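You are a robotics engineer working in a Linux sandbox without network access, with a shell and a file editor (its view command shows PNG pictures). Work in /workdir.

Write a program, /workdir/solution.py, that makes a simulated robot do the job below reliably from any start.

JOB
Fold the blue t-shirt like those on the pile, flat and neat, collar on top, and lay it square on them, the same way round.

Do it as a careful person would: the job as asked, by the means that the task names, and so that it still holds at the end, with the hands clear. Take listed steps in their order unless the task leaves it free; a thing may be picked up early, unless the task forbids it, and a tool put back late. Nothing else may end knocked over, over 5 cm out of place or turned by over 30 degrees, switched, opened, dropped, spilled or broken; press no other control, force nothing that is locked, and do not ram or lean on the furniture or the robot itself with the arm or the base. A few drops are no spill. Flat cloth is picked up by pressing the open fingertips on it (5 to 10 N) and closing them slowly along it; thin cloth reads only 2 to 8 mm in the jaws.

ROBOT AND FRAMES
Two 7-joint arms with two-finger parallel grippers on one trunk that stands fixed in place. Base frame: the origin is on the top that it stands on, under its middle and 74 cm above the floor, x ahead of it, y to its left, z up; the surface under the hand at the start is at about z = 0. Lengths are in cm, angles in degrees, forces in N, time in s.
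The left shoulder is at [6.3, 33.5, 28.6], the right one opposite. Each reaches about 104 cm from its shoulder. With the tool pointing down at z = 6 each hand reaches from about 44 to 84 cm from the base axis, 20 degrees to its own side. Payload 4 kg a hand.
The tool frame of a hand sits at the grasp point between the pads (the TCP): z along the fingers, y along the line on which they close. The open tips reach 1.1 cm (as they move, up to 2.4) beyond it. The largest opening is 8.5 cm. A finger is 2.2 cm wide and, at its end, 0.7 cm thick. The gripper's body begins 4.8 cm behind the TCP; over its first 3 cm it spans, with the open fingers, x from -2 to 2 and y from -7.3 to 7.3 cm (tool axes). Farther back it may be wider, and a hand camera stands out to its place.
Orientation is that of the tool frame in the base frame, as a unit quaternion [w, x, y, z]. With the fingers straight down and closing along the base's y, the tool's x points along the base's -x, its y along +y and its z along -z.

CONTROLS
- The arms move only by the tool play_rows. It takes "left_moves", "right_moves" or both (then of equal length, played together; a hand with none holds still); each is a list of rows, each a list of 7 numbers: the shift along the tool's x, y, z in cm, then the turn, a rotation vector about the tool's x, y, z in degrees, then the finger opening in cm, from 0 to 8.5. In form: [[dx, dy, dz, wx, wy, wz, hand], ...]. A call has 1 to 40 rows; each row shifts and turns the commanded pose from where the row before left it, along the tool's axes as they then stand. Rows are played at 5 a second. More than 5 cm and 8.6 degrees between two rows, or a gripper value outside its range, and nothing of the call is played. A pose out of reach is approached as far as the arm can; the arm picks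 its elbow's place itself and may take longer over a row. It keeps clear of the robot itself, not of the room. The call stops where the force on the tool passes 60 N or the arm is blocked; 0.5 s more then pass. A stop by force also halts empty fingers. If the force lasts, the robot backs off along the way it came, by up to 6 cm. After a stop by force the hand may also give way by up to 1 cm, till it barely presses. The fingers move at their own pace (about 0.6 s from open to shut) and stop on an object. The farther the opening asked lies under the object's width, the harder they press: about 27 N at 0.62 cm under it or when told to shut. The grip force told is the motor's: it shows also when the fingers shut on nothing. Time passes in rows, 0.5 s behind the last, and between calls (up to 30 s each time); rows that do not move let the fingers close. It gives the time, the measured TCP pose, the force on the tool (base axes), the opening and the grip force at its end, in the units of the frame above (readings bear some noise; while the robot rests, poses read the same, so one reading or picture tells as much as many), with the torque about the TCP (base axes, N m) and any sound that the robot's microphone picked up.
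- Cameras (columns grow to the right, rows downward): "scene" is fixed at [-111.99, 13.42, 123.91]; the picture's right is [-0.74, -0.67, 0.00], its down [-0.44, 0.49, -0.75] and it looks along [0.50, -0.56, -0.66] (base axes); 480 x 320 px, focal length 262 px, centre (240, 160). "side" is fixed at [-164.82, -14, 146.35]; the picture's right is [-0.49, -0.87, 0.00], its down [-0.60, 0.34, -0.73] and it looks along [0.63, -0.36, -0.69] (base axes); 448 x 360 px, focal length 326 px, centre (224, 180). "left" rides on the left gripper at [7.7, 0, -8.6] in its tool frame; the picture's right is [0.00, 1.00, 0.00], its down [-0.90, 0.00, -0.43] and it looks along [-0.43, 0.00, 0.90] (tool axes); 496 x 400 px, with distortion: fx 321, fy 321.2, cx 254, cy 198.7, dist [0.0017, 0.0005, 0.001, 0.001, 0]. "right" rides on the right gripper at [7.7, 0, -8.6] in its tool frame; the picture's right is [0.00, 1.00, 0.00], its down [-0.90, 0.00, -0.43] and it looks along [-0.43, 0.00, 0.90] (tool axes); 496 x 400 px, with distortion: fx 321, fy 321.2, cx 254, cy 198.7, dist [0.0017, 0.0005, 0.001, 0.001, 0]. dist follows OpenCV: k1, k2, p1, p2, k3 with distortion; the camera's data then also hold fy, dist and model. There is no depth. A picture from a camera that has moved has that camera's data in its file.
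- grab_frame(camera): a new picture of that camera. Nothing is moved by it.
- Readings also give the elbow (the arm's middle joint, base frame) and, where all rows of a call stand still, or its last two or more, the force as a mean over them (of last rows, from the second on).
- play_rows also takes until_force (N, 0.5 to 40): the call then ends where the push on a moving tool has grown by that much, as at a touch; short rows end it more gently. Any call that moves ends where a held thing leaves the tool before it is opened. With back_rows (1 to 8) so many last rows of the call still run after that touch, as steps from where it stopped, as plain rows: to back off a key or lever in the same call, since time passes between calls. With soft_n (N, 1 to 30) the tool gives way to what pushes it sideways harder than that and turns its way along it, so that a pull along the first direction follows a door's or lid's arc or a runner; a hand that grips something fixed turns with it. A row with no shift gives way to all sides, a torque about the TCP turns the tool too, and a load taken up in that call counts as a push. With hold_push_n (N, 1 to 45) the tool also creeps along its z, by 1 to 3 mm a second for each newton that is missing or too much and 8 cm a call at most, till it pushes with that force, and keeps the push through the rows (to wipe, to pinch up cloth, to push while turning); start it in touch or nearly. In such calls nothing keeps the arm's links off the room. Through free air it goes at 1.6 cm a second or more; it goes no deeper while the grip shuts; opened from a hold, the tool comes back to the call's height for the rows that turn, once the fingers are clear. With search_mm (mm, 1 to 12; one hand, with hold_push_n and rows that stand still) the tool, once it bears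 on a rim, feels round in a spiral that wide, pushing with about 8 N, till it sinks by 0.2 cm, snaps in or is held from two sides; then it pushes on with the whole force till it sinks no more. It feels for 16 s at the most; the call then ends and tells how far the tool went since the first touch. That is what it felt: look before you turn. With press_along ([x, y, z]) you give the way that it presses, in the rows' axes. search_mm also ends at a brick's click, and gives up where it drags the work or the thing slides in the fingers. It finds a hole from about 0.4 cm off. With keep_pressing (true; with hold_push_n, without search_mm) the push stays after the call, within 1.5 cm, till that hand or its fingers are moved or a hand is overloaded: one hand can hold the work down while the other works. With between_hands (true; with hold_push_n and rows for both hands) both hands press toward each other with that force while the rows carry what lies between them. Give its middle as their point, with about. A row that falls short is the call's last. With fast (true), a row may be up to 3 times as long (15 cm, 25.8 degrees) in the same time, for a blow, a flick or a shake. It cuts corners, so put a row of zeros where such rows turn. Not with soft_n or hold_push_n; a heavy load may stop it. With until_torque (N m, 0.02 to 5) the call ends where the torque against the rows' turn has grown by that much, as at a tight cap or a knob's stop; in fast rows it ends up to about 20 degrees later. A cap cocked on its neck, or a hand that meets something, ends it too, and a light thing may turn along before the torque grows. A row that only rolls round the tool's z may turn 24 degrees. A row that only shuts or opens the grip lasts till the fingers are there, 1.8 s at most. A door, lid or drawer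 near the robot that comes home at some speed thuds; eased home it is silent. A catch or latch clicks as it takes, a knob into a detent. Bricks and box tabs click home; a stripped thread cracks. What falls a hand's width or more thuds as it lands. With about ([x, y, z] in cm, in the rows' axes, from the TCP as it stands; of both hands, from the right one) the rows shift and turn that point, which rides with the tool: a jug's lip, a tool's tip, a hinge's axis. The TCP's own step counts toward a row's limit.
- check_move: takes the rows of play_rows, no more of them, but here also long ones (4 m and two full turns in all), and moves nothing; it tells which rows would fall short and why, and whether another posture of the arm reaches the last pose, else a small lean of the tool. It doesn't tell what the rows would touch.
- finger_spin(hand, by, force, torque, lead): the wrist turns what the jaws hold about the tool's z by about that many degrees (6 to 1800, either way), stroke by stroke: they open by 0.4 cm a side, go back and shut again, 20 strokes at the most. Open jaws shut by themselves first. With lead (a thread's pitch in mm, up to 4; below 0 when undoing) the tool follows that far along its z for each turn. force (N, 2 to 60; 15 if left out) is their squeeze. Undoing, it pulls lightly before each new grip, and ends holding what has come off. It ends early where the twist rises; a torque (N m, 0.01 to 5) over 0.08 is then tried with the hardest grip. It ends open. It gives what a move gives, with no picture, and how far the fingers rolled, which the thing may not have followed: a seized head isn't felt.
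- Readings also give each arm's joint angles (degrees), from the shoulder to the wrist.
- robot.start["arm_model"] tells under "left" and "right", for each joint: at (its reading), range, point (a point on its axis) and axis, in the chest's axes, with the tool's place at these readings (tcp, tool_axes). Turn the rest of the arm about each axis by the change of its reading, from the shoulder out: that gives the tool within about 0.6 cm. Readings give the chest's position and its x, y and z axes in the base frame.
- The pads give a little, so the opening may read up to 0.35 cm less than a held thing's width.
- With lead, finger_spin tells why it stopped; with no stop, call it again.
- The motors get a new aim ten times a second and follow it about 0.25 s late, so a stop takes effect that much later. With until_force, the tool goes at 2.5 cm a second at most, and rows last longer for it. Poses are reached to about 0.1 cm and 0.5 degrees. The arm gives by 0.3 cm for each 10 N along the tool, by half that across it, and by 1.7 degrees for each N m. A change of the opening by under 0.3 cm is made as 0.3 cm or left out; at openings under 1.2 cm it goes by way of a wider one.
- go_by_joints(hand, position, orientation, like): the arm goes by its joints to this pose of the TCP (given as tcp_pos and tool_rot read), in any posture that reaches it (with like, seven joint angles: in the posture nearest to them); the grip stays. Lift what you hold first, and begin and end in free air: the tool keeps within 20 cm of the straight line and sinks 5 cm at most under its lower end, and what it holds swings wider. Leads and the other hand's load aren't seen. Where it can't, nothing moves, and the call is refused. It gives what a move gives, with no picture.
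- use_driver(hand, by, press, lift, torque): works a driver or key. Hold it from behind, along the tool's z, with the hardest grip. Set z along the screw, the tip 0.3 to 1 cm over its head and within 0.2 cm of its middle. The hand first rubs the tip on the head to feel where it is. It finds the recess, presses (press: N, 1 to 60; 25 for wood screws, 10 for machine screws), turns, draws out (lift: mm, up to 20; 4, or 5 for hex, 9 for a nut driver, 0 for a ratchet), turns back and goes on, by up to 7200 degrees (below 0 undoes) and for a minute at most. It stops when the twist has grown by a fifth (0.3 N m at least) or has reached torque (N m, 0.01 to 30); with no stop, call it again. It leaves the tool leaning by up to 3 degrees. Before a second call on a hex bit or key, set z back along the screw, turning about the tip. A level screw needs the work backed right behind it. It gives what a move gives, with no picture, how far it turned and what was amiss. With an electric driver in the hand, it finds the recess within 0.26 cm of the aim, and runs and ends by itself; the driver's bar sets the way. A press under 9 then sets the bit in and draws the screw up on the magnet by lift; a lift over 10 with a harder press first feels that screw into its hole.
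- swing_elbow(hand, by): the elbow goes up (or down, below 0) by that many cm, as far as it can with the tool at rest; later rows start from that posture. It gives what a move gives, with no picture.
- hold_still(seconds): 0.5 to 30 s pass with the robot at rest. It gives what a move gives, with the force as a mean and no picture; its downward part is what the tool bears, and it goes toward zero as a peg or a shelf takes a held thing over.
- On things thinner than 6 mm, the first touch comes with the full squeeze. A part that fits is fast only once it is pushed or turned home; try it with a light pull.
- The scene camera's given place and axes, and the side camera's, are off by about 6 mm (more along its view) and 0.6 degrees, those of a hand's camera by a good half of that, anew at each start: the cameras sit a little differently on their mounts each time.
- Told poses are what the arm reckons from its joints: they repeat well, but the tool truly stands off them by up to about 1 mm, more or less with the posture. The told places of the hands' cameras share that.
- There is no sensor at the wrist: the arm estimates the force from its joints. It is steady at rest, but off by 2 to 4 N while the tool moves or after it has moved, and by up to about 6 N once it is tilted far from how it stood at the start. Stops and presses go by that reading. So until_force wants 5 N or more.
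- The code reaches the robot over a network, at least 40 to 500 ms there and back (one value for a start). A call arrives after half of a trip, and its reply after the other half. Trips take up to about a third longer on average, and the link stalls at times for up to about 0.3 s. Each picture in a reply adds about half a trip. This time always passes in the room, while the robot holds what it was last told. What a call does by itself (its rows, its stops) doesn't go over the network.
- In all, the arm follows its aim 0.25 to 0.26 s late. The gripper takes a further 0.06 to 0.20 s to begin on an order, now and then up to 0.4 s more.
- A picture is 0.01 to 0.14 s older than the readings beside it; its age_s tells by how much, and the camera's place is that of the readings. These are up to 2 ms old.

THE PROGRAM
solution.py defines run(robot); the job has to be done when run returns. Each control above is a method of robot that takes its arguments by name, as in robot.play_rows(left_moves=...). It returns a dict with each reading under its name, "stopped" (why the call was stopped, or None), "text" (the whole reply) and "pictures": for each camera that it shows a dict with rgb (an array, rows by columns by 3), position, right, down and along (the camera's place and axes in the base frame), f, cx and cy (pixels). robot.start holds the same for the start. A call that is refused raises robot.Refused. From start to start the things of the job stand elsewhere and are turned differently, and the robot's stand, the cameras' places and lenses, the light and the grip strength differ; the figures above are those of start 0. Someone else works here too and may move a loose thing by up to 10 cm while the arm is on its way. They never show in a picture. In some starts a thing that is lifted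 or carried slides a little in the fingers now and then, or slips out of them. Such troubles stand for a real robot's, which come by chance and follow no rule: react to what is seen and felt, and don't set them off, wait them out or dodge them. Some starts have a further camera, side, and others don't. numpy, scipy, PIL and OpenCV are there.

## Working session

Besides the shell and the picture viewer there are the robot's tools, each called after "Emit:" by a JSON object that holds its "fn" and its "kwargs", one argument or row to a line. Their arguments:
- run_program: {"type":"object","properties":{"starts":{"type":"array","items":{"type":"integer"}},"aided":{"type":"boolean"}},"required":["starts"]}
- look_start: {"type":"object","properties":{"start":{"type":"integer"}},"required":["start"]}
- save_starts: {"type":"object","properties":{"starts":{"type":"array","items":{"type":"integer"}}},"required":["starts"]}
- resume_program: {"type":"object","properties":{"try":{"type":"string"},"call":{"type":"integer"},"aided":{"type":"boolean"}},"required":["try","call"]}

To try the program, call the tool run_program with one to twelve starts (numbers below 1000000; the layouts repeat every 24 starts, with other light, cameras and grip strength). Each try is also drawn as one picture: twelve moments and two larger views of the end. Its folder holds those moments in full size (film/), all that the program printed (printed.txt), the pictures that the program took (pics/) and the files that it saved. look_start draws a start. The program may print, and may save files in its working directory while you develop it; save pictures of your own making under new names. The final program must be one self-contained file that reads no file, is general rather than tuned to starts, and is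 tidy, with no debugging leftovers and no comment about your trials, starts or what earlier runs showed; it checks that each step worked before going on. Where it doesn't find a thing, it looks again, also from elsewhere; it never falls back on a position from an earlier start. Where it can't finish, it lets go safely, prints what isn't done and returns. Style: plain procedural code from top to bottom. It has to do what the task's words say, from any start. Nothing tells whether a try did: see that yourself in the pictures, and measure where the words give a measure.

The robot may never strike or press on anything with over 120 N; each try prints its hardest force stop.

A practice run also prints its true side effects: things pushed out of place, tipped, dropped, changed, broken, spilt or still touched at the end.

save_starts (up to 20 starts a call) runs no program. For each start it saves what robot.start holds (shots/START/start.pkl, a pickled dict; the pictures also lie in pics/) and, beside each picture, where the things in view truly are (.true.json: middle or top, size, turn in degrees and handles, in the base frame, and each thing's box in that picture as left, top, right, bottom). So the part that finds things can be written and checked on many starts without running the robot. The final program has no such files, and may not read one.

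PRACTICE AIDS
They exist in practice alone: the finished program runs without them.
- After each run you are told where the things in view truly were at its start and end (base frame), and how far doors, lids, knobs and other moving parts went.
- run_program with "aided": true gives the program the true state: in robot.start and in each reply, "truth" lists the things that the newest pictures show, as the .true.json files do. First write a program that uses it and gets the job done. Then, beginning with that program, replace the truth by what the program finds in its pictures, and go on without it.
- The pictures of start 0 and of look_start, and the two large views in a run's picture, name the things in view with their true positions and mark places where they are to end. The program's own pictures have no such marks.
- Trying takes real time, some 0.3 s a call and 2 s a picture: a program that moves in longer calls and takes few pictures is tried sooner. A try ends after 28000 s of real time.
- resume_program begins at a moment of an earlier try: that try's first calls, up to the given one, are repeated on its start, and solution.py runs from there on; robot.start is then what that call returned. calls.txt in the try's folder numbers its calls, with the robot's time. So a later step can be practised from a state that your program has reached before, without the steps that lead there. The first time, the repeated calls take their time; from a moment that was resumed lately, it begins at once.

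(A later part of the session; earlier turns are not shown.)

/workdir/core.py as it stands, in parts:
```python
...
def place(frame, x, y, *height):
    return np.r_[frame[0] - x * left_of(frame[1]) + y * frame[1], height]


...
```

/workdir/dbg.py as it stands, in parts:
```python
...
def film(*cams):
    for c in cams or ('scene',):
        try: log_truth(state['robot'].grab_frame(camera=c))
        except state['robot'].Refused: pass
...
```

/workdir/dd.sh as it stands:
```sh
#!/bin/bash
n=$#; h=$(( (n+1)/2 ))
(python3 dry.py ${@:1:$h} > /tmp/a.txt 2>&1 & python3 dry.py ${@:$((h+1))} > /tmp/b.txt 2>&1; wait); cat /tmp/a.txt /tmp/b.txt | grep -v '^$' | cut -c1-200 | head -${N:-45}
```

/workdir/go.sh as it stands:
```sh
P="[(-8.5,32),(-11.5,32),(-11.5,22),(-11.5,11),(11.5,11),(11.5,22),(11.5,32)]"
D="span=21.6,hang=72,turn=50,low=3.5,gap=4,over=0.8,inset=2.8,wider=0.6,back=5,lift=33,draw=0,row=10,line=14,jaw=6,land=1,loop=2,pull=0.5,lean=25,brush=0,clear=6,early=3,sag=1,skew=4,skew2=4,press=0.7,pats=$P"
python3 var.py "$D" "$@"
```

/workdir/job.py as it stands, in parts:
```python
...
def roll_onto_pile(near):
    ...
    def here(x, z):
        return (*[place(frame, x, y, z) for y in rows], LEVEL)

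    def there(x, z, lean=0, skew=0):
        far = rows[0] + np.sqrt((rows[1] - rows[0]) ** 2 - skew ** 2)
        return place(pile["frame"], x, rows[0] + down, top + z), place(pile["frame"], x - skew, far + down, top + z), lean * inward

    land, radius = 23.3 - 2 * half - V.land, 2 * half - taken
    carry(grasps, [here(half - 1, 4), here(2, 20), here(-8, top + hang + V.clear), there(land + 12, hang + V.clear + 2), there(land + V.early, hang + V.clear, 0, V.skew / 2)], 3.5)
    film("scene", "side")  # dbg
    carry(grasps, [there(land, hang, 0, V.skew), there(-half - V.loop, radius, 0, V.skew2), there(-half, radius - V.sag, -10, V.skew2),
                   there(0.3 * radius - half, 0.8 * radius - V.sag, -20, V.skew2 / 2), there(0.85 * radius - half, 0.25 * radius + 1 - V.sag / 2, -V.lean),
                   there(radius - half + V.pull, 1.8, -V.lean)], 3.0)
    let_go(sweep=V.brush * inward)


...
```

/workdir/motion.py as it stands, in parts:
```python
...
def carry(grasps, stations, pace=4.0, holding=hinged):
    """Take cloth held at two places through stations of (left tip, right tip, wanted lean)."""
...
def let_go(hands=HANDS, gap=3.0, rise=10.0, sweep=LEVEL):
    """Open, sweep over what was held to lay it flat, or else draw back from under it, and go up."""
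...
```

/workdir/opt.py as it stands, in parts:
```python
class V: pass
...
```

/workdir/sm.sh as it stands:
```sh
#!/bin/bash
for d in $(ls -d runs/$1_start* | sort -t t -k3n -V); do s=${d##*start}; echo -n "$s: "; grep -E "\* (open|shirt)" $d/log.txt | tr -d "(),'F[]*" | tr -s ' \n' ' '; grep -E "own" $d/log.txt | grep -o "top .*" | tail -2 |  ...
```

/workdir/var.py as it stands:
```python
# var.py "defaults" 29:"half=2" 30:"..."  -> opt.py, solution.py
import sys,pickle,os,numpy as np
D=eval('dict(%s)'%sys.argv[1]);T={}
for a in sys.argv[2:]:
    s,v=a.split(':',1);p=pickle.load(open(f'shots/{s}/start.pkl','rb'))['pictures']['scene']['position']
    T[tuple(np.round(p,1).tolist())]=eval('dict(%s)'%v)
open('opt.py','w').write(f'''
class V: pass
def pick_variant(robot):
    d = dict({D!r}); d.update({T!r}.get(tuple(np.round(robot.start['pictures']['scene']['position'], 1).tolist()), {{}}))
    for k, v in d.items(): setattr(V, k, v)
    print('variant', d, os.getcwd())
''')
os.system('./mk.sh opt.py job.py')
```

```bash
cd /workdir && python3 zm.py 035 4 9 0,2,3,6,11,12,13,14,15,16,18,19; ./sm.sh 035; for s in 0 2 3 6 11 12 13 14 15 16 18 19; do head -1 runs/035_start$s/log.txt | cut -c1-330 | sed 's/.*lean/lean/' ; done
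```

```text
0:  open 43.2 2.7 -0.1 19.37 18.46 78.7 43.6 shirt 44.7 3.9 5.5 33.6 -1.1 1.0 top 8.3 top 7.9  o0.56 o0.72 o0.72 o0.68
2:  open 54.5 4.7 4.3 17.42 20.25 82.9 44.7 shirt 55.0 6.7 5.7 36.04 0.1 -0.5 top 8.4 top 7.4  o0.4 o0.45 o0.6 o0.65
3:  open 58.3 4.9 0.5 17.47 20.75 59.0 64.3 shirt 58.1 6.6 2.1 34.73 -0.8 -0.5 top 9.3 top 8.6  o0.55 o0.61 o0.64 o0.67
6:  open 47.6 3.0 0.4 19.78 20.89 78.8 44.8 shirt 48.4 5.0 2.8 34.83 0.0 -0.8 top 9.3 top 7.8  o0.81 o0.28 o0.76 o0.73
11:  open 47.3 4.3 -1.2 21.2 19.16 79.2 44.3 shirt 47.0 6.3 -3.0 33.62 1.3 0.5 top 8.6 top 8.2  o0.45 o0.84 o0.73 o0.63
12:  open 45.5 3.8 0.8 20.76 18.21 78.3 44.0 shirt 46.0 4.7 0.8 35.76 0.3 -0.4 top 9.1 top 7.7  o0.48 o0.52 o0.76 o0.8
13:  open 47.4 4.8 1.0 18.87 19.57 78.1 44.3 shirt 47.4 6.0 1.6 36.46 0.6 -0.3 top 8.9 top 7.9  o0.29 o0.44 o0.84 o0.76
14:  open 46.6 4.7 -0.5 20.83 19.74 77.4 44.6 shirt 46.6 5.7 0.0 36.38 1.0 -0.5 top 9.1 top 8.0  o0.41 o0.29 o0.77 o0.77
15:  open 57.0 4.9 0.2 20.45 20.46 58.6 63.5 shirt 56.8 6.2 0.0 35.38 0.4 -0.7 top 8.6 top 7.4  o0.82 o0.51 o0.7 o0.7
16:  open 45.1 4.7 -0.8 20.68 19.67 78.0 44.6 shirt 45.5 4.3 0.0 36.31 0.9 -0.4 top 9.2 top 7.8  o0.52 o0.24 o0.68 o0.72
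18:  open 46.8 4.5 2.7 19.04 18.45 77.5 44.0 shirt 46.5 7.0 3.3 35.78 1.3 -0.5 top 9.4 top 8.2  o0.64 o0.28 o0.8 o0.8
19:  open 46.0 4.5 -2.2 21.2 19.05 77.8 44.8 shirt 45.3 6.8 -3.1 32.97 0.6 -0.6 top 9.0 top 7.8  o0.76 o0.39 o0.69 o0.71
lean': 25, 'brush': 0, 'clear': 6, 'early': 3, 'sag': 1, 'skew': 4, 'skew2': 4, 'press': 0.7, 'pats': [(-8.5, 32), (-
lean': 25, 'brush': 0, 'clear': 6, 'early': 3, 'sag': 1, 'skew': 5.5, 'skew2': 5.5, 'press': 0.7, 'pats': [(-8.5, 32)
lean': 25, 'brush': 0, 'clear': 6, 'early': 3, 'sag': 1, 'skew': 7, 'skew2': 4, 'press': 0.7, 'pats': [(-8.5, 32), (-
lean': 25, 'brush': 0, 'clear': 6, 'early': 3, 'sag': 1, 'skew': 2.5, 'skew2': 7, 'press': 0.7, 'pats': [(-8.5, 32), 
lean': 25, 'brush': 0, 'clear': 6, 'early': 3, 'sag': 1, 'skew': 4.5, 'skew2': 7, 'press': 0.7, 'pats': [(-8.5, 32), 
lean': 25, 'brush': 0, 'clear': 6, 'early': 3, 'sag': 1, 'skew': 0.5, 'skew2': 5, 'press': 0.7, 'pats': [(-8.5, 32), 
lean': 25, 'brush': 0, 'clear': 6, 'early': 3, 'sag': 1, 'skew': 7, 'skew2': 4, 'press': 0.7, 'pats': [(-8.5, 32), (-
lean': 25, 'brush': 0, 'clear': 6, 'early': 3, 'sag': 1, 'skew': 5.5, 'skew2': 5.5, 'press': 0.7, 'pats': [(-8.5, 32)
lean': 25, 'brush': 0, 'clear': 6, 'early': 3, 'sag': 1, 'skew': 2.5, 'skew2': 4, 'press': 0.7, 'pats': [(-8.5, 32), 
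lean': 25, 'brush': 0, 'clear': 6, 'early': 3, 'sag': 1, 'skew': 2.5, 'skew2': 7, 'press': 0.7, 'pats': [(-8.5, 32), 
lean': 25, 'brush': 0, 'clear': 6, 'early': 3, 'sag': 1, 'skew': 4.5, 'skew2': 7, 'press': 0.7, 'pats': [(-8.5, 32), 
lean': 25, 'brush': 0, 'clear': 6, 'early': 3, 'sag': 1, 'skew': 0.5, 'skew2': 5, 'press': 0.7, 'pats': [(-8.5, 32), 
```

View /workdir/v/a.png

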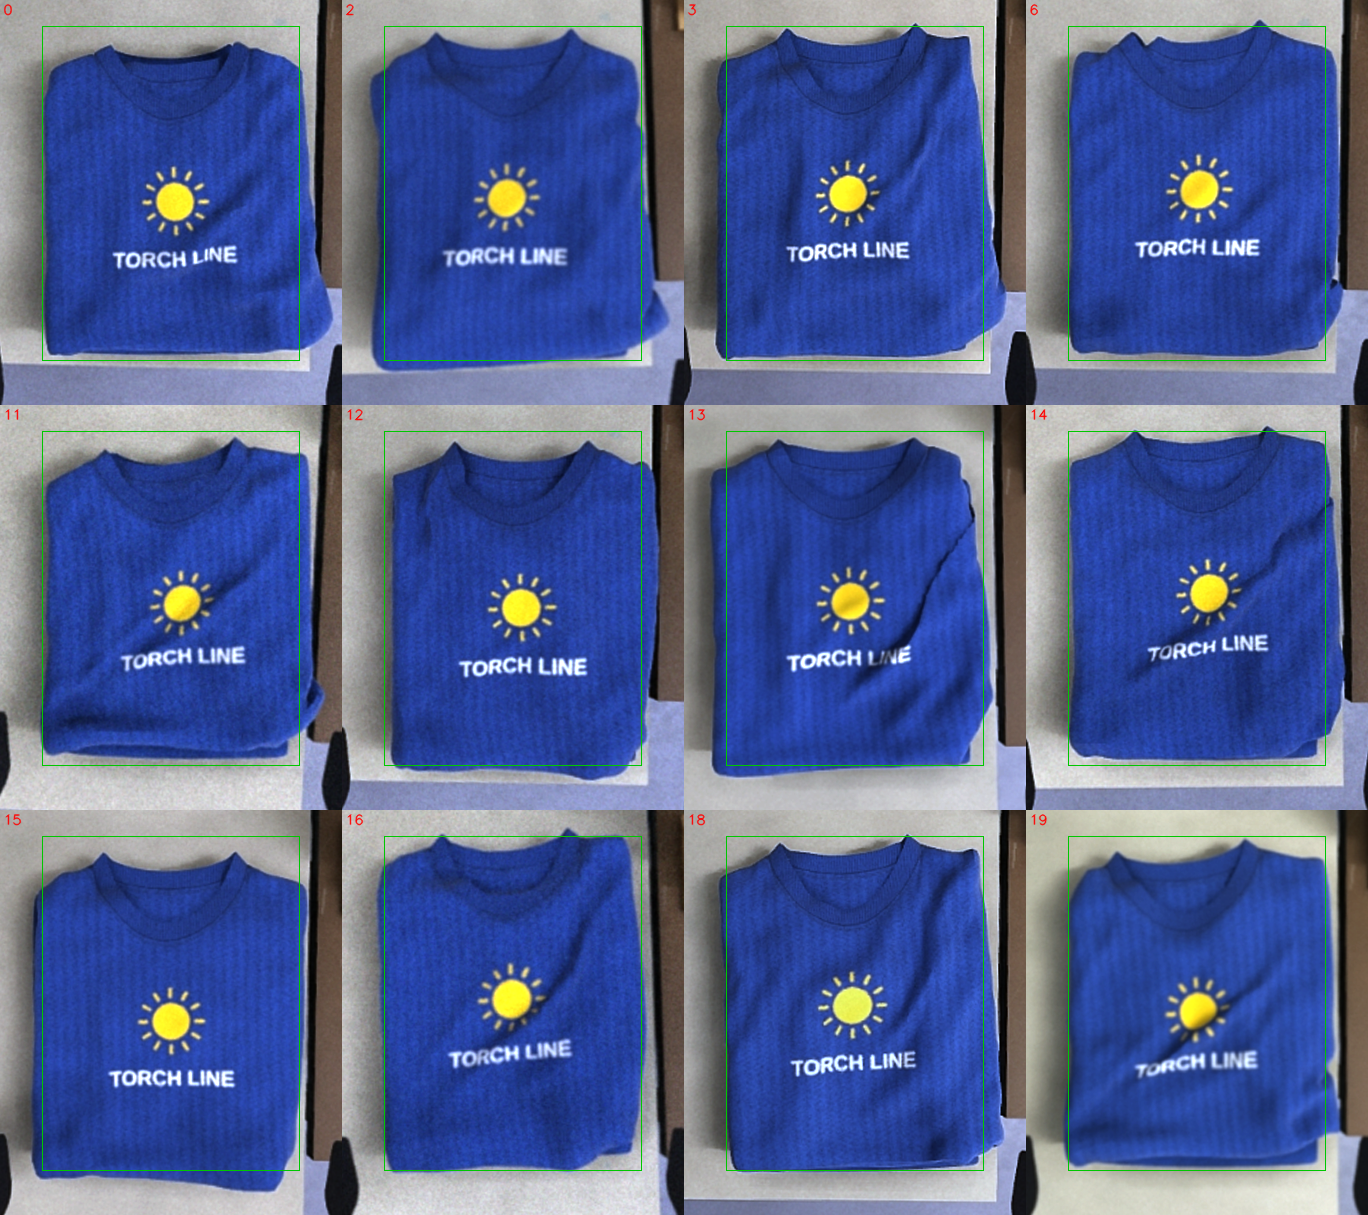

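```bash
cd /workdir && python3 - <<'E'
s=open('job.py').read()
s=s.replace('''    def there(x, z, lean=0, skew=0):
        far = rows[0] + np.sqrt((rows[1] - rows[0]) ** 2 - skew ** 2)
        return place(pile["frame"], x, rows[0] + down, top + z), place(pile["frame"], x - skew, far + down, top + z), lean * inward
''','''    def there(x, z, lean=0, skew=0, drop=0):
        return (place(pile["frame"], x, rows[0] + down + drop, top + z),
                place(pile["frame"], x - skew, rows[1] + down + drop - 0.012 * skew ** 2, top + z), lean * inward)
''')
a=s.index('    carry(grasps, [here(half - 1, 4)');b=s.index('    let_go(sweep')
s=s[:a]+'''    carry(grasps, [here(half - 1, 4), here(2, 20), here(-8, top + hang + 6), there(land + 14, hang + V.clear, 0, 0, V.drop)], 3.5)
    film("scene", "side")  # dbg
    carry(grasps, [there(land + V.early, hang + 5, 0, V.skew / 2, V.drop), there(land, hang, 0, V.skew, V.drop),
                   there(-half - V.loop, radius, 0, V.skew2, V.drop), there(-half, radius - V.sag, -10, V.skew2, V.drop),
                   there(0.3 * radius - half, 0.8 * radius - V.sag, -20, V.skew2 / 2, V.drop / 2),
                   there(0.85 * radius - half, 0.25 * radius + 1 - V.sag / 2, -V.lean),
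                   there(radius - half + V.pull, 1.8, -V.lean)], 3.0)
'''+s[b:]
open('job.py','w').write(s)
g=open('go.sh').read()
g=g.replace('gap=4,over=0.8','gap=3,over=1.5').replace('clear=6,early=3','clear=14,early=4,drop=0').replace('skew=4,skew2=4','skew=2,skew2=5').replace('loop=2','loop=1.5')
open('go.sh','w').write(g)
E
cat go.sh; bash go.sh 2:"drop=1.2" 6:"drop=1.2,gap=2.5" 11:"drop=1.2" 13:"drop=1.2,gap=2.5" 16:"skew=3,skew2=3,loop=3" 18:"skew=0,skew2=5" 19:"skew=3,skew2=3,loop=3" 3:"skew=2,skew2=4"; N=40 ./dd.sh 2 3 | tail -40
```

```text
P="[(-8.5,32),(-11.5,32),(-11.5,22),(-11.5,11),(11.5,11),(11.5,22),(11.5,32)]"
D="span=21.6,hang=72,turn=50,low=3.5,gap=3,over=1.5,inset=2.8,wider=0.6,back=5,lift=33,draw=0,row=10,line=14,jaw=6,land=1,loop=1.5,pull=0.5,lean=25,brush=0,clear=14,early=4,drop=0,sag=1,skew=2,skew2=5,press=0.7,pats=$P"
python3 var.py "$D" "$@"
===== 2 B
* shift 19.0 * wait 15 * centre 50.0 
 sim t 151 postures 1 cpu 14
===== 3 A
* shift 12.0 * wait 30 * centre 56.0 
   !! spread_out>carry {'rq1': 3.0} 
   !! spread_out>let_go {'rq1': 2.9} 
   !! roll_onto_pile>carry {'rq6': 8.2} 
   !! push_pile>go {'rwall': 0.9} 
   !! push_pile {'rwall': 0.9} 
 sim t 191 postures 2 cpu 14
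```

Emit:
{"fn": "run_program", "kwargs": {
  "starts": [0,2,6,11,12,13,14,16,18,19,3,15],
  "aided": true
}}

```text
start 0: the program ran to its end; ended at 174 s after 75 calls; force stops 0; side effects: none; picture: runs/036_start0/film.png
truly, at the start (base frame, cm): blue t-shirt middle [32.8, -20.2, 3.3], its own corners (two of the hem, then the upper outer ends) [[40.0, -40.8, 0.2], [12.1, -16.6, 0.2], [34.7, -7.3, 0.1], [42.3, -17.0, 0.1]], the middle of its top edge [35.7, -17.9, 7.3], 25% lying open; folded blue t-shirt middle [53.4, -58.2, 2.9], turned -44.0 degrees; folded blue t-shirt middle [54.3, -56.6, 0.9], turned -46.0 degrees
truly, at the end (base frame, cm): blue t-shirt middle [51.0, -60.4, 5.1], its own corners (two of the hem, then the upper outer ends) [[54.2, -47.0, 5.4], [58.1, -53.9, 5.2], [50.9, -53.2, 4.7], [55.8, -58.3, 4.9]], the middle of its top edge [61.7, -46.6, 4.1], 28% lying open; folded blue t-shirt middle [52.2, -58.6, 2.9], turned -43.0 degrees; folded blue t-shirt middle [53.1, -56.9, 0.9], turned -44.0 degrees

start 2: the program ran to its end; ended at 179 s after 78 calls; force stops 0; side effects: none; picture: runs/036_start2/film.png
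truly, at the start (base frame, cm): blue t-shirt middle [38.8, -23.8, 3.3], its own corners (two of the hem, then the upper outer ends) [[45.1, -44.6, 0.2], [18.3, -19.2, 0.2], [41.3, -11.0, 0.1], [48.4, -21.0, 0.1]], the middle of its top edge [41.8, -21.6, 7.3], 25% lying open; folded blue t-shirt middle [55.9, -61.8, 2.9], turned -46.0 degrees; folded blue t-shirt middle [56.9, -60.5, 0.9], turned -49.0 degrees
truly, at the end (base frame, cm): blue t-shirt middle [56.1, -61.8, 5.5], its own corners (two of the hem, then the upper outer ends) [[57.2, -54.8, 4.5], [62.0, -57.1, 4.1], [56.3, -62.0, 4.0], [55.3, -49.0, 5.6]], the middle of its top edge [71.5, -53.4, 4.1], 30% lying open; folded blue t-shirt middle [56.0, -62.7, 2.9], turned -45.0 degrees; folded blue t-shirt middle [56.5, -60.8, 0.9], turned -47.0 degrees

start 6: the program ran to its end; ended at 79 s after 36 calls; force stops 0; side effects: works tee is still touched; picture: runs/036_start6/film.png
truly, at the start (base frame, cm): blue t-shirt middle [34.7, -17.3, 3.3], its own corners (two of the hem, then the upper outer ends) [[42.3, -37.7, 0.2], [13.9, -14.2, 0.2], [36.3, -4.4, 0.1], [44.1, -13.9, 0.1]], the middle of its top edge [37.5, -14.9, 7.3], 25% lying open; folded blue t-shirt middle [53.4, -58.2, 2.9], turned -44.0 degrees; folded blue t-shirt middle [54.3, -56.6, 0.9], turned -46.0 degrees
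truly, at the end (base frame, cm): blue t-shirt middle [31.5, -13.7, 1.0], its own corners (two of the hem, then the upper outer ends) [[8.7, -5.2, 2.6], [35.9, -40.8, 0.5], [56.0, -21.4, 0.1], [24.3, 6.0, 0.1]], the middle of its top edge [49.7, 6.3, 0.2], 64% lying open; duster middle [-10.6, -12.3, 1.7], its own corners [[-10.7, -4.7, 0.1], [-3.1, -5.6, 1.1], [-14.5, -18.3, 0.1], [-21.3, -11.6, 0.1]], 24% lying open; folded blue t-shirt middle [54.3, -56.6, 0.9], turned -46.0 degrees; folded blue t-shirt middle [53.4, -58.2, 2.9], turned -44.0 degrees
EXC Trouble('a move was stopped: stopped in row 3 (right hand): the held thing left the tool; the commanded pose is now the measured one')

start 11: the program ran to its end; ended at 179 s after 81 calls; force stops 0; side effects: none; picture: runs/036_start11/film.png
truly, at the start (base frame, cm): blue t-shirt middle [33.5, -23.7, 3.3], its own corners (two of the hem, then the upper outer ends) [[37.1, -45.1, 0.2], [13.7, -16.6, 0.2], [37.5, -11.3, 0.1], [43.4, -22.1, 0.1]], the middle of its top edge [36.7, -21.8, 7.3], 25% lying open; folded blue t-shirt middle [57.2, -54.5, 2.9], turned -43.0 degrees; folded blue t-shirt middle [57.9, -52.9, 0.9], turned -45.0 degrees
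truly, at the end (base frame, cm): blue t-shirt middle [55.9, -56.4, 5.1], its own corners (two of the hem, then the upper outer ends) [[60.9, -45.5, 4.9], [66.7, -51.7, 4.5], [55.7, -48.3, 4.0], [61.4, -56.0, 5.0]], the middle of its top edge [68.8, -43.2, 4.1], 29% lying open; folded blue t-shirt middle [56.8, -54.8, 2.9], turned -43.0 degrees; folded blue t-shirt middle [57.7, -53.4, 0.9], turned -44.0 degrees

start 12: the program ran to its end; ended at 176 s after 74 calls; force stops 0; side effects: none; picture: runs/036_start12/film.png
truly, at the start (base frame, cm): blue t-shirt middle [32.8, -20.7, 3.3], its own corners (two of the hem, then the upper outer ends) [[39.4, -41.4, 0.2], [12.3, -16.4, 0.2], [35.1, -7.8, 0.1], [42.4, -17.7, 0.1]], the middle of its top edge [35.8, -18.4, 7.3], 25% lying open; folded blue t-shirt middle [53.4, -58.2, 2.9], turned -44.0 degrees; folded blue t-shirt middle [54.3, -56.6, 0.9], turned -46.0 degrees
truly, at the end (base frame, cm): blue t-shirt middle [53.8, -59.5, 5.3], its own corners (two of the hem, then the upper outer ends) [[56.2, -49.6, 4.5], [60.7, -55.0, 5.2], [55.6, -54.2, 4.0], [59.3, -58.4, 4.8]], the middle of its top edge [66.1, -48.7, 4.1], 29% lying open; folded blue t-shirt middle [53.1, -59.0, 2.9], turned -43.0 degrees; folded blue t-shirt middle [54.0, -57.3, 0.9], turned -45.0 degrees

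start 13: the program ran to its end; ended at 184 s after 76 calls; force stops 0; side effects: none; picture: runs/036_start13/film.png
truly, at the start (base frame, cm): blue t-shirt middle [33.7, -20.2, 3.3], its own corners (two of the hem, then the upper outer ends) [[38.4, -41.5, 0.2], [13.6, -14.1, 0.2], [37.1, -7.6, 0.1], [43.5, -18.2, 0.1]], the middle of its top edge [36.9, -18.2, 7.3], 25% lying open; folded blue t-shirt middle [57.5, -53.9, 2.9], turned -45.0 degrees; folded blue t-shirt middle [58.5, -52.5, 0.9], turned -48.0 degrees
truly, at the end (base frame, cm): blue t-shirt middle [57.3, -54.0, 5.3], its own corners (two of the hem, then the upper outer ends) [[59.6, -41.5, 6.0], [64.6, -46.2, 4.1], [57.4, -50.4, 4.5], [62.2, -54.4, 5.2]], the middle of its top edge [70.3, -41.2, 4.1], 29% lying open; folded blue t-shirt middle [56.7, -53.9, 2.9], turned -45.0 degrees; folded blue t-shirt middle [58.0, -52.7, 0.9], turned -46.0 degrees

start 14: the program ran to its end; ended at 185 s after 80 calls; force stops 0; side effects: none; picture: runs/036_start14/film.png
truly, at the start (base frame, cm): blue t-shirt middle [33.4, -23.3, 3.3], its own corners (two of the hem, then the upper outer ends) [[38.6, -44.4, 0.2], [13.1, -17.7, 0.2], [36.5, -10.6, 0.1], [43.1, -20.9, 0.1]], the middle of its top edge [36.5, -21.2, 7.3], 25% lying open; folded blue t-shirt middle [54.2, -57.0, 2.9], turned -46.0 degrees; folded blue t-shirt middle [55.2, -55.6, 0.9], turned -48.0 degrees
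truly, at the end (base frame, cm): blue t-shirt middle [54.5, -57.9, 5.4], its own corners (two of the hem, then the upper outer ends) [[54.8, -49.4, 4.7], [60.5, -50.9, 4.5], [56.8, -52.1, 4.0], [57.9, -57.9, 5.2]], the middle of its top edge [68.0, -46.9, 4.1], 29% lying open; folded blue t-shirt middle [53.3, -57.7, 2.9], turned -46.0 degrees; folded blue t-shirt middle [54.4, -56.2, 0.9], turned -47.0 degrees

start 16: the program ran to its end; ended at 57 s after 25 calls; force stops 0; side effects: works tee is still touched; picture: runs/036_start16/film.png
truly, at the start (base frame, cm): blue t-shirt middle [33.8, -20.1, 3.3], its own corners (two of the hem, then the upper outer ends) [[37.7, -41.5, 0.2], [14.0, -13.2, 0.2], [37.8, -7.6, 0.1], [43.7, -18.4, 0.1]], the middle of its top edge [37.1, -18.2, 7.3], 25% lying open; folded blue t-shirt middle [59.1, -51.7, 2.9], turned -47.0 degrees; folded blue t-shirt middle [60.2, -50.5, 0.9], turned -49.0 degrees
truly, at the end (base frame, cm): blue t-shirt middle [52.0, 6.6, 39.6], its own corners (two of the hem, then the upper outer ends) [[37.9, 24.5, 69.8], [70.4, -8.5, 69.9], [65.2, -12.9, 18.7], [35.4, 16.1, 20.0]], the middle of its top edge [50.4, 8.3, 9.2], 9% lying open
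EXC FellShort("a place is out of the arms' reach")

start 18: the program ran to its end; ended at 175 s after 75 calls; force stops 0; side effects: none; picture: runs/036_start18/film.png
truly, at the start (base frame, cm): blue t-shirt middle [33.8, -20.2, 3.3], its own corners (two of the hem, then the upper outer ends) [[39.6, -41.2, 0.2], [13.4, -15.1, 0.2], [36.6, -7.5, 0.1], [43.5, -17.6, 0.1]], the middle of its top edge [36.9, -18.1, 7.3], 25% lying open; folded blue t-shirt middle [54.4, -56.6, 2.9], turned -45.0 degrees; folded blue t-shirt middle [55.3, -55.1, 0.9], turned -48.0 degrees
truly, at the end (base frame, cm): blue t-shirt middle [52.0, -58.6, 5.1], its own corners (two of the hem, then the upper outer ends) [[56.0, -46.8, 5.1], [62.0, -50.8, 4.1], [52.4, -51.6, 4.0], [56.9, -58.2, 5.5]], the middle of its top edge [64.0, -46.3, 4.1], 28% lying open; folded blue t-shirt middle [53.9, -57.3, 2.9], turned -45.0 degrees; folded blue t-shirt middle [55.0, -55.7, 0.9], turned -46.0 degrees

start 19: the program ran to its end; ended at 185 s after 77 calls; force stops 0; side effects: none; picture: runs/036_start19/film.png
truly, at the start (base frame, cm): blue t-shirt middle [31.8, -23.2, 3.3], its own corners (two of the hem, then the upper outer ends) [[37.6, -44.2, 0.2], [11.5, -18.0, 0.2], [34.7, -10.5, 0.1], [41.6, -20.6, 0.1]], the middle of its top edge [34.9, -21.1, 7.3], 25% lying open; folded blue t-shirt middle [56.0, -54.7, 2.9], turned -45.0 degrees; folded blue t-shirt middle [56.9, -53.3, 0.9], turned -48.0 degrees
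truly, at the end (base frame, cm): blue t-shirt middle [56.7, -55.0, 5.2], its own corners (two of the hem, then the upper outer ends) [[60.9, -45.6, 5.4], [68.7, -50.2, 4.1], [57.9, -50.1, 4.0], [58.7, -55.0, 5.1]], the middle of its top edge [68.9, -41.0, 3.5], 29% lying open; folded blue t-shirt middle [55.8, -55.8, 2.9], turned -46.0 degrees; folded blue t-shirt middle [56.9, -54.5, 0.9], turned -47.0 degrees

start 3: the program ran to its end; ended at 149 s after 60 calls; force stops 0; side effects: uniform was pushed out of place; works tee is still touched; picture: runs/036_start3/film.png
truly, at the start (base frame, cm): blue t-shirt middle [30.5, -18.6, 3.3], its own corners (two of the hem, then the upper outer ends) [[19.4, -37.3, 0.2], [20.0, -0.4, 0.2], [41.6, -11.8, 0.1], [39.1, -23.8, 0.1]], the middle of its top edge [34.2, -19.4, 7.3], 25% lying open; folded blue t-shirt middle [16.7, -58.9, 2.9], turned -89.0 degrees; folded blue t-shirt middle [18.4, -58.4, 0.9], turned -91.0 degrees
truly, at the end (base frame, cm): blue t-shirt middle [36.5, -32.4, 34.3], its own corners (two of the hem, then the upper outer ends) [[49.7, -32.6, 42.7], [48.2, -31.1, 15.1], [41.9, -32.4, 3.6], [42.1, -28.6, 33.2]], the middle of its top edge [54.8, -33.2, 38.8], 8% lying open
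EXC FellShort("a place is out of the arms' reach")

start 15: the program ran to its end; ended at 146 s after 61 calls; force stops 0; side effects: uniform was pushed out of place; works tee is still touched; picture: runs/036_start15/film.png
truly, at the start (base frame, cm): blue t-shirt middle [30.3, -16.8, 3.3], its own corners (two of the hem, then the upper outer ends) [[21.8, -36.8, 0.2], [17.6, -0.1, 0.2], [40.5, -8.6, 0.1], [39.5, -20.9, 0.1]], the middle of its top edge [34.1, -17.0, 7.3], 25% lying open; folded blue t-shirt middle [23.4, -59.0, 2.9], turned -88.0 degrees; folded blue t-shirt middle [25.0, -58.3, 0.9], turned -90.0 degrees
truly, at the end (base frame, cm): blue t-shirt middle [35.3, -33.2, 33.9], its own corners (two of the hem, then the upper outer ends) [[45.7, -33.4, 45.0], [46.6, -33.1, 13.6], [41.5, -32.2, 4.0], [37.9, -27.5, 35.1]], the middle of its top edge [51.6, -31.4, 38.7], 8% lying open
EXC FellShort("a place is out of the arms' reach")
```

```bash
cd /workdir; python3 zm.py 036 4 9 0,2,11,12,13,14,18,19; ./sm.sh 036; for s in 16 3 15; do echo == $s; grep -v "^  File\|^    [a-z]" runs/036_start$s/log.txt | tail -9 | cut -c1-420; done
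```

```text
0:  open 43.4 2.4 -1.9 19.44 19.81 78.9 43.1 shirt 44.7 3.1 1.7 35.02 0.8 1.2 top 10.1 top 8.9  o0.56 o0.49 o0.59 o0.68
2:  open 54.3 3.8 4.1 16.68 20.7 82.9 44.6 shirt 54.1 5.6 4.8 35.93 -0.6 1.3 top 10.5 top 9.8  o0.4 o0.15 o0.75 o0.47
3:  open 58.2 5.8 1.0 18.82 20.6 58.1 64.4 shirt 57.9 7.2 2.0 35.95 0.9 -1.1 top 73.8 top 34.0  o0.29 o0.52 o0.72 o0.52<run_path>.FellShort: a place is out of the arms' reach 
6:  open 47.6 4.2 1.2 19.72 18.29 78.6 45.2 top 74.0  o0.31 o0.2 o0.67 o0.53<run_path>.Trouble: a move was stopped: stopped in row 3 (right hand): the held thing left the tool; the commanded pose  
11:  open 43.9 6.5 -1.1 20.74 19.08 78.8 44.1 shirt 43.6 7.1 -2.8 36.5 2.2 0.5 top 9.5 top 8.5  o0.17 o0.21 o0.66 o0.59
12:  open 45.4 3.3 -0.2 19.03 19.04 78.3 43.5 shirt 46.2 4.6 2.4 36.0 0.4 -0.2 top 10.2 top 8.6  o0.44 o0.36 o0.64 o0.4
13:  open 47.4 5.7 2.1 20.2 21.16 78.2 44.4 shirt 46.7 6.8 1.6 35.86 0.0 -0.5 top 9.7 top 8.8  o0.15 o0.21 o0.68 o0.4
14:  open 46.1 5.3 -0.2 20.11 20.95 77.5 44.9 shirt 44.6 6.1 -2.3 36.37 1.0 -0.4 top 10.5 top 9.8  o0.12 o0.29 o0.6 o0.43
15:  open 57.7 4.5 0.9 19.11 20.31 59.2 63.8 shirt 57.4 5.8 1.2 36.04 1.4 0.5 top 73.8 top 33.8  o0.55 o0.2 o0.66 o0.74<run_path>.FellShort: a place is out of the arms' reach 
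16: top 74.2  o0.28 o0.32 o0.28 o0.32<run_path>.FellShort: a place is out of the arms' reach 
18:  open 43.9 2.7 -0.6 18.64 19.77 78.7 42.2 shirt 43.6 3.2 0.3 34.3 1.2 1.6 top 9.0 top 8.1  o0.2 o0.2 o0.64 o0.84
19:  open 46.4 5.3 -1.3 18.62 15.83 78.0 44.7 shirt 45.2 6.9 -1.1 34.94 0.6 -0.9 top 8.9 top 8.4  o0.21 o0.6 o0.76 o0.23
== 16
      J [54, -11, -16, 66, 60, 102, -20] dE3 c3 [175, -28, 94, 36, 73, 79, 112] dE11 c2 lerr97 w15 rerr98 w52
Traceback (most recent call last):
<run_path>.FellShort: a place is out of the arms' reach

== 3
      J [42, 34, -7, 44, -32, 62, -44] dE2 c0 [13, -15, 5, 77, 0, 118, -6] dE2 c43 lerr5 w35 rerr21 w45
Traceback (most recent call last):
<run_path>.FellShort: a place is out of the arms' reach

== 15
      J [48, 34, 7, 43, -43, 65, -41] dE1 c0 [7, -15, 3, 78, 0, 118, -2] dE2 c45 lerr5 w36 rerr42 w47
Traceback (most recent call last):
<run_path>.FellShort: a place is out of the arms' reach
```

View /workdir/v/a.png

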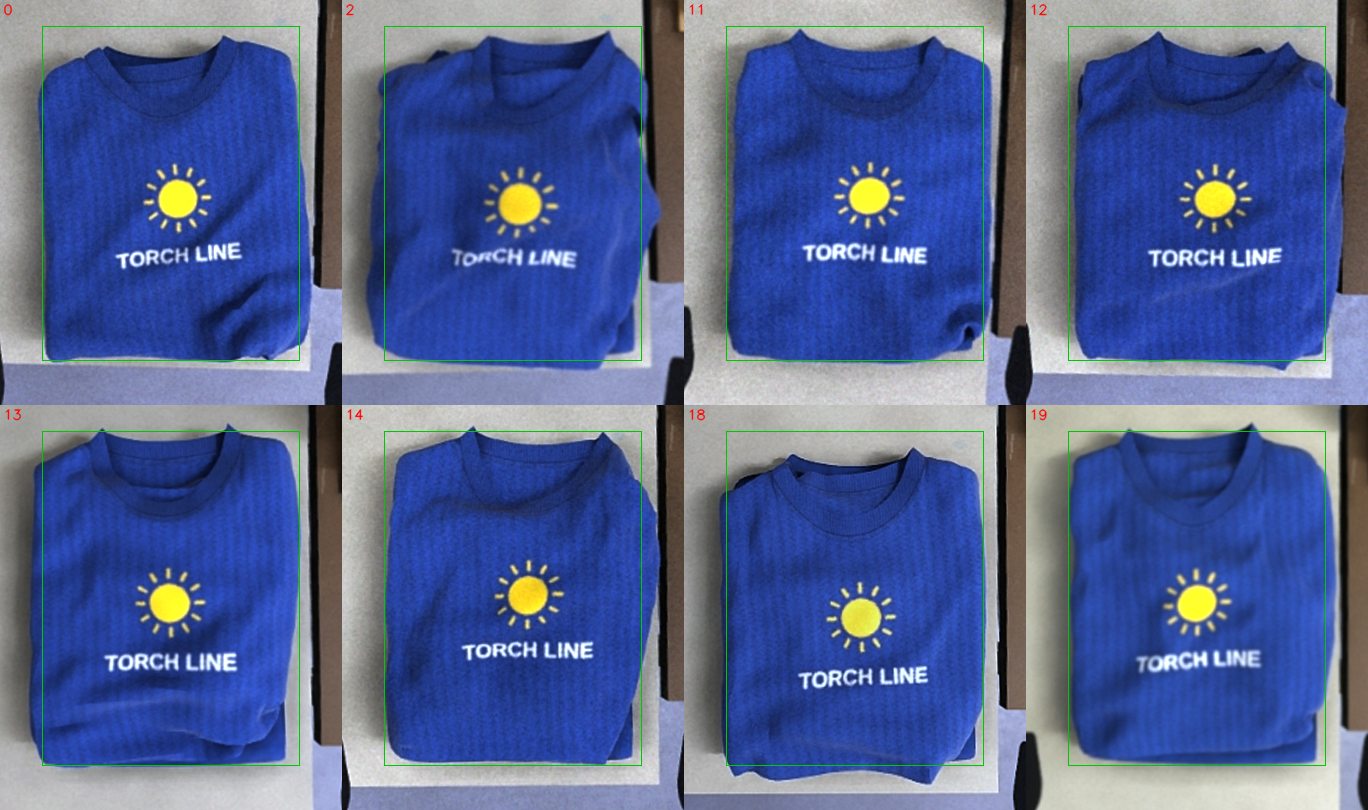

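```bash
cd /workdir && cat zh.py; python3 zh.py 4 6 036:0,036:2,036:11,036:12,036:13,036:14,036:18,036:19,035:12,035:13,035:14,035:15
```

```text
# zh.py cols scale run:start,... : enhanced zoom of the H picture. env BOX, TAG
import sys,glob,re,os;from util import *
ims=[];names=[];k=float(sys.argv[2]);x0,x1,y0,y1=map(float,os.environ.get('BOX','-36,36,-4,41').split(','))
for tag in sys.argv[3].split(','):
    run,s=tag.split(':');r=f'runs/{run}_start{s}';s=int(s);log=open(r+'/log.txt').read()
    m=list(re.finditer(r"\* "+os.environ.get('TAG','shirt')+r" \('F', \[([-\d.]+), ([-\d.]+)\], ([-\d.]+)\)",log))[0];u,w,a=map(float,m.groups());a=np.radians(a)
    cam=pickle.load(open(sorted(glob.glob(r+'/cam*.pkl'))[int(re.findall(r'cam (\d+)',log[:m.start()])[-1])-1],'rb'))[0]
    X,Y=np.meshgrid(np.arange(x1,x0,-1/k),np.arange(y0,y1,1/k));uv=proj(cam,tframe(s)(u+X*np.cos(a)-Y*np.sin(a),w+X*np.sin(a)+Y*np.cos(a),1))[0].astype(np.float32)
    im=cv2.remap(np.ascontiguousarray(cam['rgb'][...,::-1]),uv[...,0],uv[...,1],cv2.INTER_CUBIC).astype(np.float32)
    b=np.median(im[im[...,0]>im[...,2]+20][:,0]);im=np.clip(255*(np.clip(im,0,999)/b*0.72)**1.5,0,255).astype(np.uint8);ims.append(im);names.append(tag)
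cv2.imwrite('v/a.png',mont(ims,int(sys.argv[1]),None,names))
```

View /workdir/v/a.png

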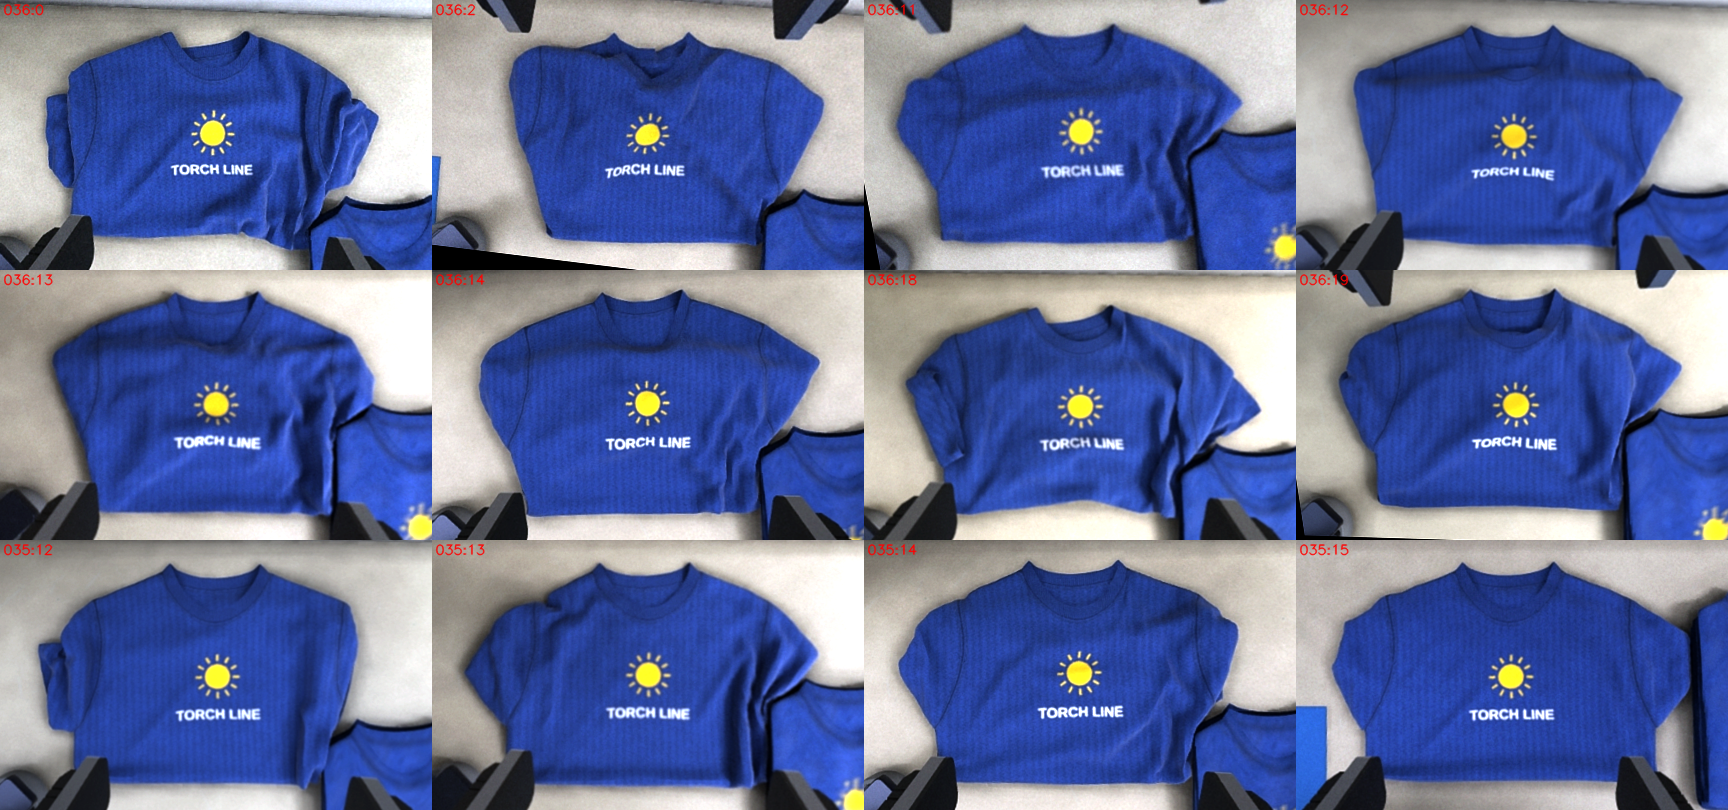

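```bash
cd /workdir && grep -v "^  File\|^    [a-z~]" runs/036_start16/log.txt | tail -32 | head -26 | cut -c1-330; cat dry.py | head -80; cat fake.py | head -120
```

```text
[50s t=25.2] play  l:[26.9, 47.4, 2.8] [15, -9, -30] Fz2.8 o0.32 r:[-2.1, 40.5, 43.2] [10, -17, 120] Fz-1.1 o0.0
      J [74, 71, 9, 37, 4, 59, 136] dE1 c1 [-12, 28, 4, 49, 12, 88, -44] dE0 c0 lerr1 w33
[62s t=26.5] wait  l:[26.9, 47.4, 2.8] [15, -9, -30] Fz2.5 o0.32 r:[-2.1, 40.5, 43.2] [10, -17, 120] Fz-1.1 o0.0
      J [74, 71, 9, 37, 4, 59, 136] dE1 c1 [-12, 28, 4, 49, 12, 88, -44] dE0 c0
   * wait 15
[88s t=29.0] play  l:[33.5, 37.9, 14.1] [-30, -30, 15] Fz-2.4 o0.28 r:[-2.1, 40.5, 43.2] [10, -17, 120] Fz-0.8 o0.0
      J [38, 60, -15, 56, -32, 68, 132] dE4 c0 [-12, 28, 4, 49, 12, 88, -44] dE0 c0 lerr0 w13
[116s t=32.2] play  l:[33.4, 37.9, 14.1] [-30, -30, 15] Fz-2.3 o0.28 r:[59.6, 43.0, 15.2] [8, -15, 190] Fz-1.1 o8.52
      J [38, 60, -15, 56, -32, 68, 132] dE4 c0 [49, 18, -38, 127, 23, 56, -92] dE7 c0 rerr1 w53
   cam 6
   * corner [-0.1, -0.4]
[136s t=34.4] swing right  l:[33.4, 37.9, 14.1] [-30, -30, 15] Fz-2.4 o0.28 r:[59.6, 42.9, 15.2] [8, -14, 190] Fz-0.4 o8.52 right hand out of reach, approached as far as the arm can: row 1
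      J [38, 60, -15, 56, -32, 68, 132] dE4 c0 [65, 14, -18, 128, 17, 53, -84] dE3 c0
[173s t=38.1] play  l:[33.4, 37.9, 14.1] [-30, -30, 15] Fz-2.5 o0.28 r:[54.9, 44.1, 2.8] [-22, -4, 190] Fz3.0 o0.32
      J [38, 60, -15, 56, -32, 68, 132] dE4 c0 [22, 39, -24, 133, 6, 29, -38] dE9 c0 rerr5 w40
[186s t=39.3] wait  l:[33.4, 37.9, 14.1] [-30, -30, 15] Fz-2.2 o0.28 r:[54.9, 44.1, 2.8] [-22, -4, 190] Fz3.0 o0.32
      J [38, 60, -15, 56, -32, 68, 132] dE4 c0 [22, 40, -23, 133, 6, 29, -38] dE9 c0
   * centre 46.13
   plan left [0, 0, 0, 0, 0, 0, 0, 0, 0, 0, 0, 0, 0, 0, 6, 12] worst [66.6, 14.4, 73.2] [ 60.   0. 157.]
[343s t=51.6] play  l:[66.6, 14.4, 73.1] [60, 0, 157] Fz-2.3 o0.28 r:[23.0, 14.9, 72.8] [60, 15, 332] Fz-5.3 o0.32
      J [60, -8, -26, 61, 59, 106, -33] dE3 c12 [133, -17, 84, 55, 43, 67, 117] dE10 c0 lerr5 w14 rerr63 w43
[356s t=52.9] wait  l:[66.6, 14.3, 73.1] [60, 0, 157] Fz-2.2 o0.28 r:[22.9, 14.9, 72.8] [60, 15, 332] Fz-5.2 o0.32
      J [60, -8, -26, 61, 59, 106, -33] dE3 c12 [133, -17, 84, 55, 43, 67, 117] dE10 c0
   own [[66.1, 11.4, 69.5], [20.5, 11.4, 69.7], [21.9, 17.3, 18.4], [64.6, 16.6, 20.1]] neck [47.3, 13.1, 9.3] open 0.09 top 74.2
   plan left [11, 3, 2, 1, 6, 6, 1, 0, 0, 0, 0, 0, 0, 0, 0, 0, 0, 0, 0] worst [67.7, 9.9, 72.5] [ 75.  15. 157.]
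[392s t=56.7] play  l:[68.7, 4.7, 73.0] [60, 15, 157] Fz-1.3 o0.28 r:[25.4, 5.1, 73.1] [60, 15, 332] Fz-5.2 o0.32 right hand out of reach, approached as far as the arm can: row 5 (row 5: joint 1 at its end (1 is at the shoulder); short by 0.4 cm and 0.0 degrees)
# kinematic dry run with perception replaced by the truth: dry.py [-v] N...
import os,sys;os.environ['FAKE']='1'
import numpy as np,solution as S,fake,time
from util import *
V='-v' in sys.argv
if not V:
    S.log=lambda tag:None;S.predict=lambda *a:None;S.log_plan=lambda *a:None;S.print=lambda *a,**k:print(*a) if 'Traceback' in str(a[0]) else None
    S.show=lambda tag,*a:print('*',tag,np.round(a[0]),end=' ') if tag in('centre','shift','wait') else None
S.keep=lambda c:None
for n in [int(a) for a in sys.argv[1:] if a!='-v']:
    print('\n=====',n,'AB'[int(LAY[n%24]['a']>20)]);S.TB.clear();S.state.clear();f=fake.Fake(n);t0=time.time()
    tr=f.start['truth'];sh=[t for t in tr if t['name']=='blue t-shirt'][0];P=LAY[n%24]['pile'];c=np.array(P['centre'][:2]);d=-S.direction(P['yaw']+90)
    A,B=[np.array(q[:2]) for q in sh['own_corners'][:2]]
    S.find_prints=lambda v:[((c+1.5*d,d),np.ones(1))]
    S.pile_in=lambda *a:{'frame':(c-17.4*d,d),'sun':c+1.5*d,'width':27.2,'length':35.1}
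    e=S.unit(B-A);m=-S.left_of(e)
    K=[{'tip':A,'back':e,'ahead':m,'flaw':.3},{'tip':B,'back':-e,'ahead':m,'flaw':.3}]
    S.corners_in=lambda *a:K
    S.unfolded_cloth=lambda v:[np.linalg.norm(v['xy']-sh['centre'][:2],axis=-1)<10]
    def shape(l,r):
        return np.array([(x,36) for x in np.arange(-r,l,.25)]+[(x,y) for x in(l,-r) for y in np.arange(5,36,.25)]+[(x,max(0,abs(x)-7)*.4) for x in np.arange(-r,l,.25)])
    def pf(view,near,folded=True):
        return (near,-S.state['wall'][0]),shape(23.3,23.3)-[0,18]
    S.print_frame=pf
    pr=f.play_rows
    def play(**k):
        if 'until_force' in k:
            k.pop('until_force')
            for h in k: k[h]=k[h][:16]
        return pr(**k)
    f.play_rows=play
    S.run(f);print('\n sim t',round(f.t),'postures',f.np,'cpu',round(time.time()-t0))
# kinematic stand-in for the robot: pseudo-inverse arms; reports limits, wall and arm-arm nearness
import sys,json,numpy as np,importlib
from util import *
from scipy.spatial.transform import Rotation as R
from scipy.spatial.distance import cdist
import solution as S
H=('left','right')
class Fake:
    class Refused(Exception): pass
    def __init__(s,n):
        s.start=start(n);tr=[]
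        for c in ('scene','side','left','right'):
            try: tr+=json.load(open(f'shots/{n}/pics/000_{c}.true.json'))['things']
            except Exception: pass
        s.start['truth']=tr;s.r=dict(s.start);s.t=0;s.n=0;s.np=0
    def pts(s,h,r):
        P,tcp,ax,_=S.linkage(h,np.array([r[h+'_joint angles']]));P=P[0];tcp=tcp[0];ax=ax[0]
        return np.vstack([np.linspace(P[1]*[1,1,0],P[1],4),np.linspace(P[1],P[3],8),np.linspace(P[3],P[5],6),np.linspace(P[5],tcp-7*ax[:,2],5),tcp+ax@S.CAMERA_IN_TOOL]),tcp,ax
    def play_rows(s,fast=False,**k):
        r=dict(s.r);n=max(len(k.get(h+'_moves') or []) for h in H);assert n<=40;s.n+=1;bad={}
        def flag(key,v):
            if v>.3: bad[key]=max(bad.get(key,0),round(float(v),1))
        for i in range(n):
            for h in H:
                rows=k.get(h+'_moves')
                if not rows: continue
                x=rows[i];m=3 if fast else 1
                p=np.array(r[h+'_tcp_pos'],float);q=R.from_quat(np.roll(r[h+'_tool_rot'],-1))
                assert np.linalg.norm(x[:3])<=5*m and np.linalg.norm(x[3:6])<=8.6*m and 0<=x[6]<=8.5,x
                p=p+q.apply(x[:3]);q=q*R.from_rotvec(x[3:6],degrees=True)
                r[h+'_tcp_pos']=p.tolist();r[h+'_tool_rot']=np.roll(q.as_quat(),1).tolist();r[h+'_opening']=max(.36,x[6])
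                pose=S.pose_of(p,q,0);a=np.array([r[h+'_joint angles']],float)
                for _ in range(2): a=S.follow(h,a,pose)
                r[h+'_joint angles']=a[0].tolist();P,tcp,ax=s.pts(h,r);r[h+'_elbow']=P[11].tolist()
                lo,hi=np.transpose(s.start['arm_model'][h]['range'])
                for jn,v in enumerate(np.maximum(lo-a[0],a[0]-hi)): flag(f'{h[0]}q{jn+1}',v)
                flag(h[0]+'miss',np.linalg.norm(tcp-p)-.5)
                if S.state.get('wall'): flag(h[0]+'wall',9-S.from_wall(P[:-1]).min());flag(h[0]+'cam',5-S.from_wall(P[-1]))
                flag(h[0]+'mast',8-np.linalg.norm(P[:,:2],axis=1).min())
            flag('arms',12-cdist(s.pts('left',r)[0][:-1],s.pts('right',r)[0][:-1]).min())
        if bad:
            import traceback;st=[f.name for f in traceback.extract_stack() if f.filename.endswith('solution.py')]
            print('\n   !!','>'.join(x for x in st[2:] if x not in('travel','play')),bad,end=' ')
        s.t+=n*.2+.7;r['t']=round(s.t,1);s.r=r;return r
    def go_by_joints(s,hand,like,**k):
        s.r=dict(s.r);s.r[hand+'_joint angles']=like;s.r[hand+'_elbow']=s.pts(hand,s.r)[0][11].tolist();s.t+=4;s.np+=1;return s.r
    def swing_elbow(s,hand,by):
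        c=S.postures(hand)[:19];like=c[S.linkage(hand,c)[0][:,3,2].argmax()].tolist();s.np-=1;return s.go_by_joints(hand,like)
    def hold_still(s,seconds): s.t+=seconds;return s.r
    def grab_frame(s,camera):
        if camera not in s.start['pictures']: raise s.Refused()
        return {'pictures':s.start['pictures']}
```

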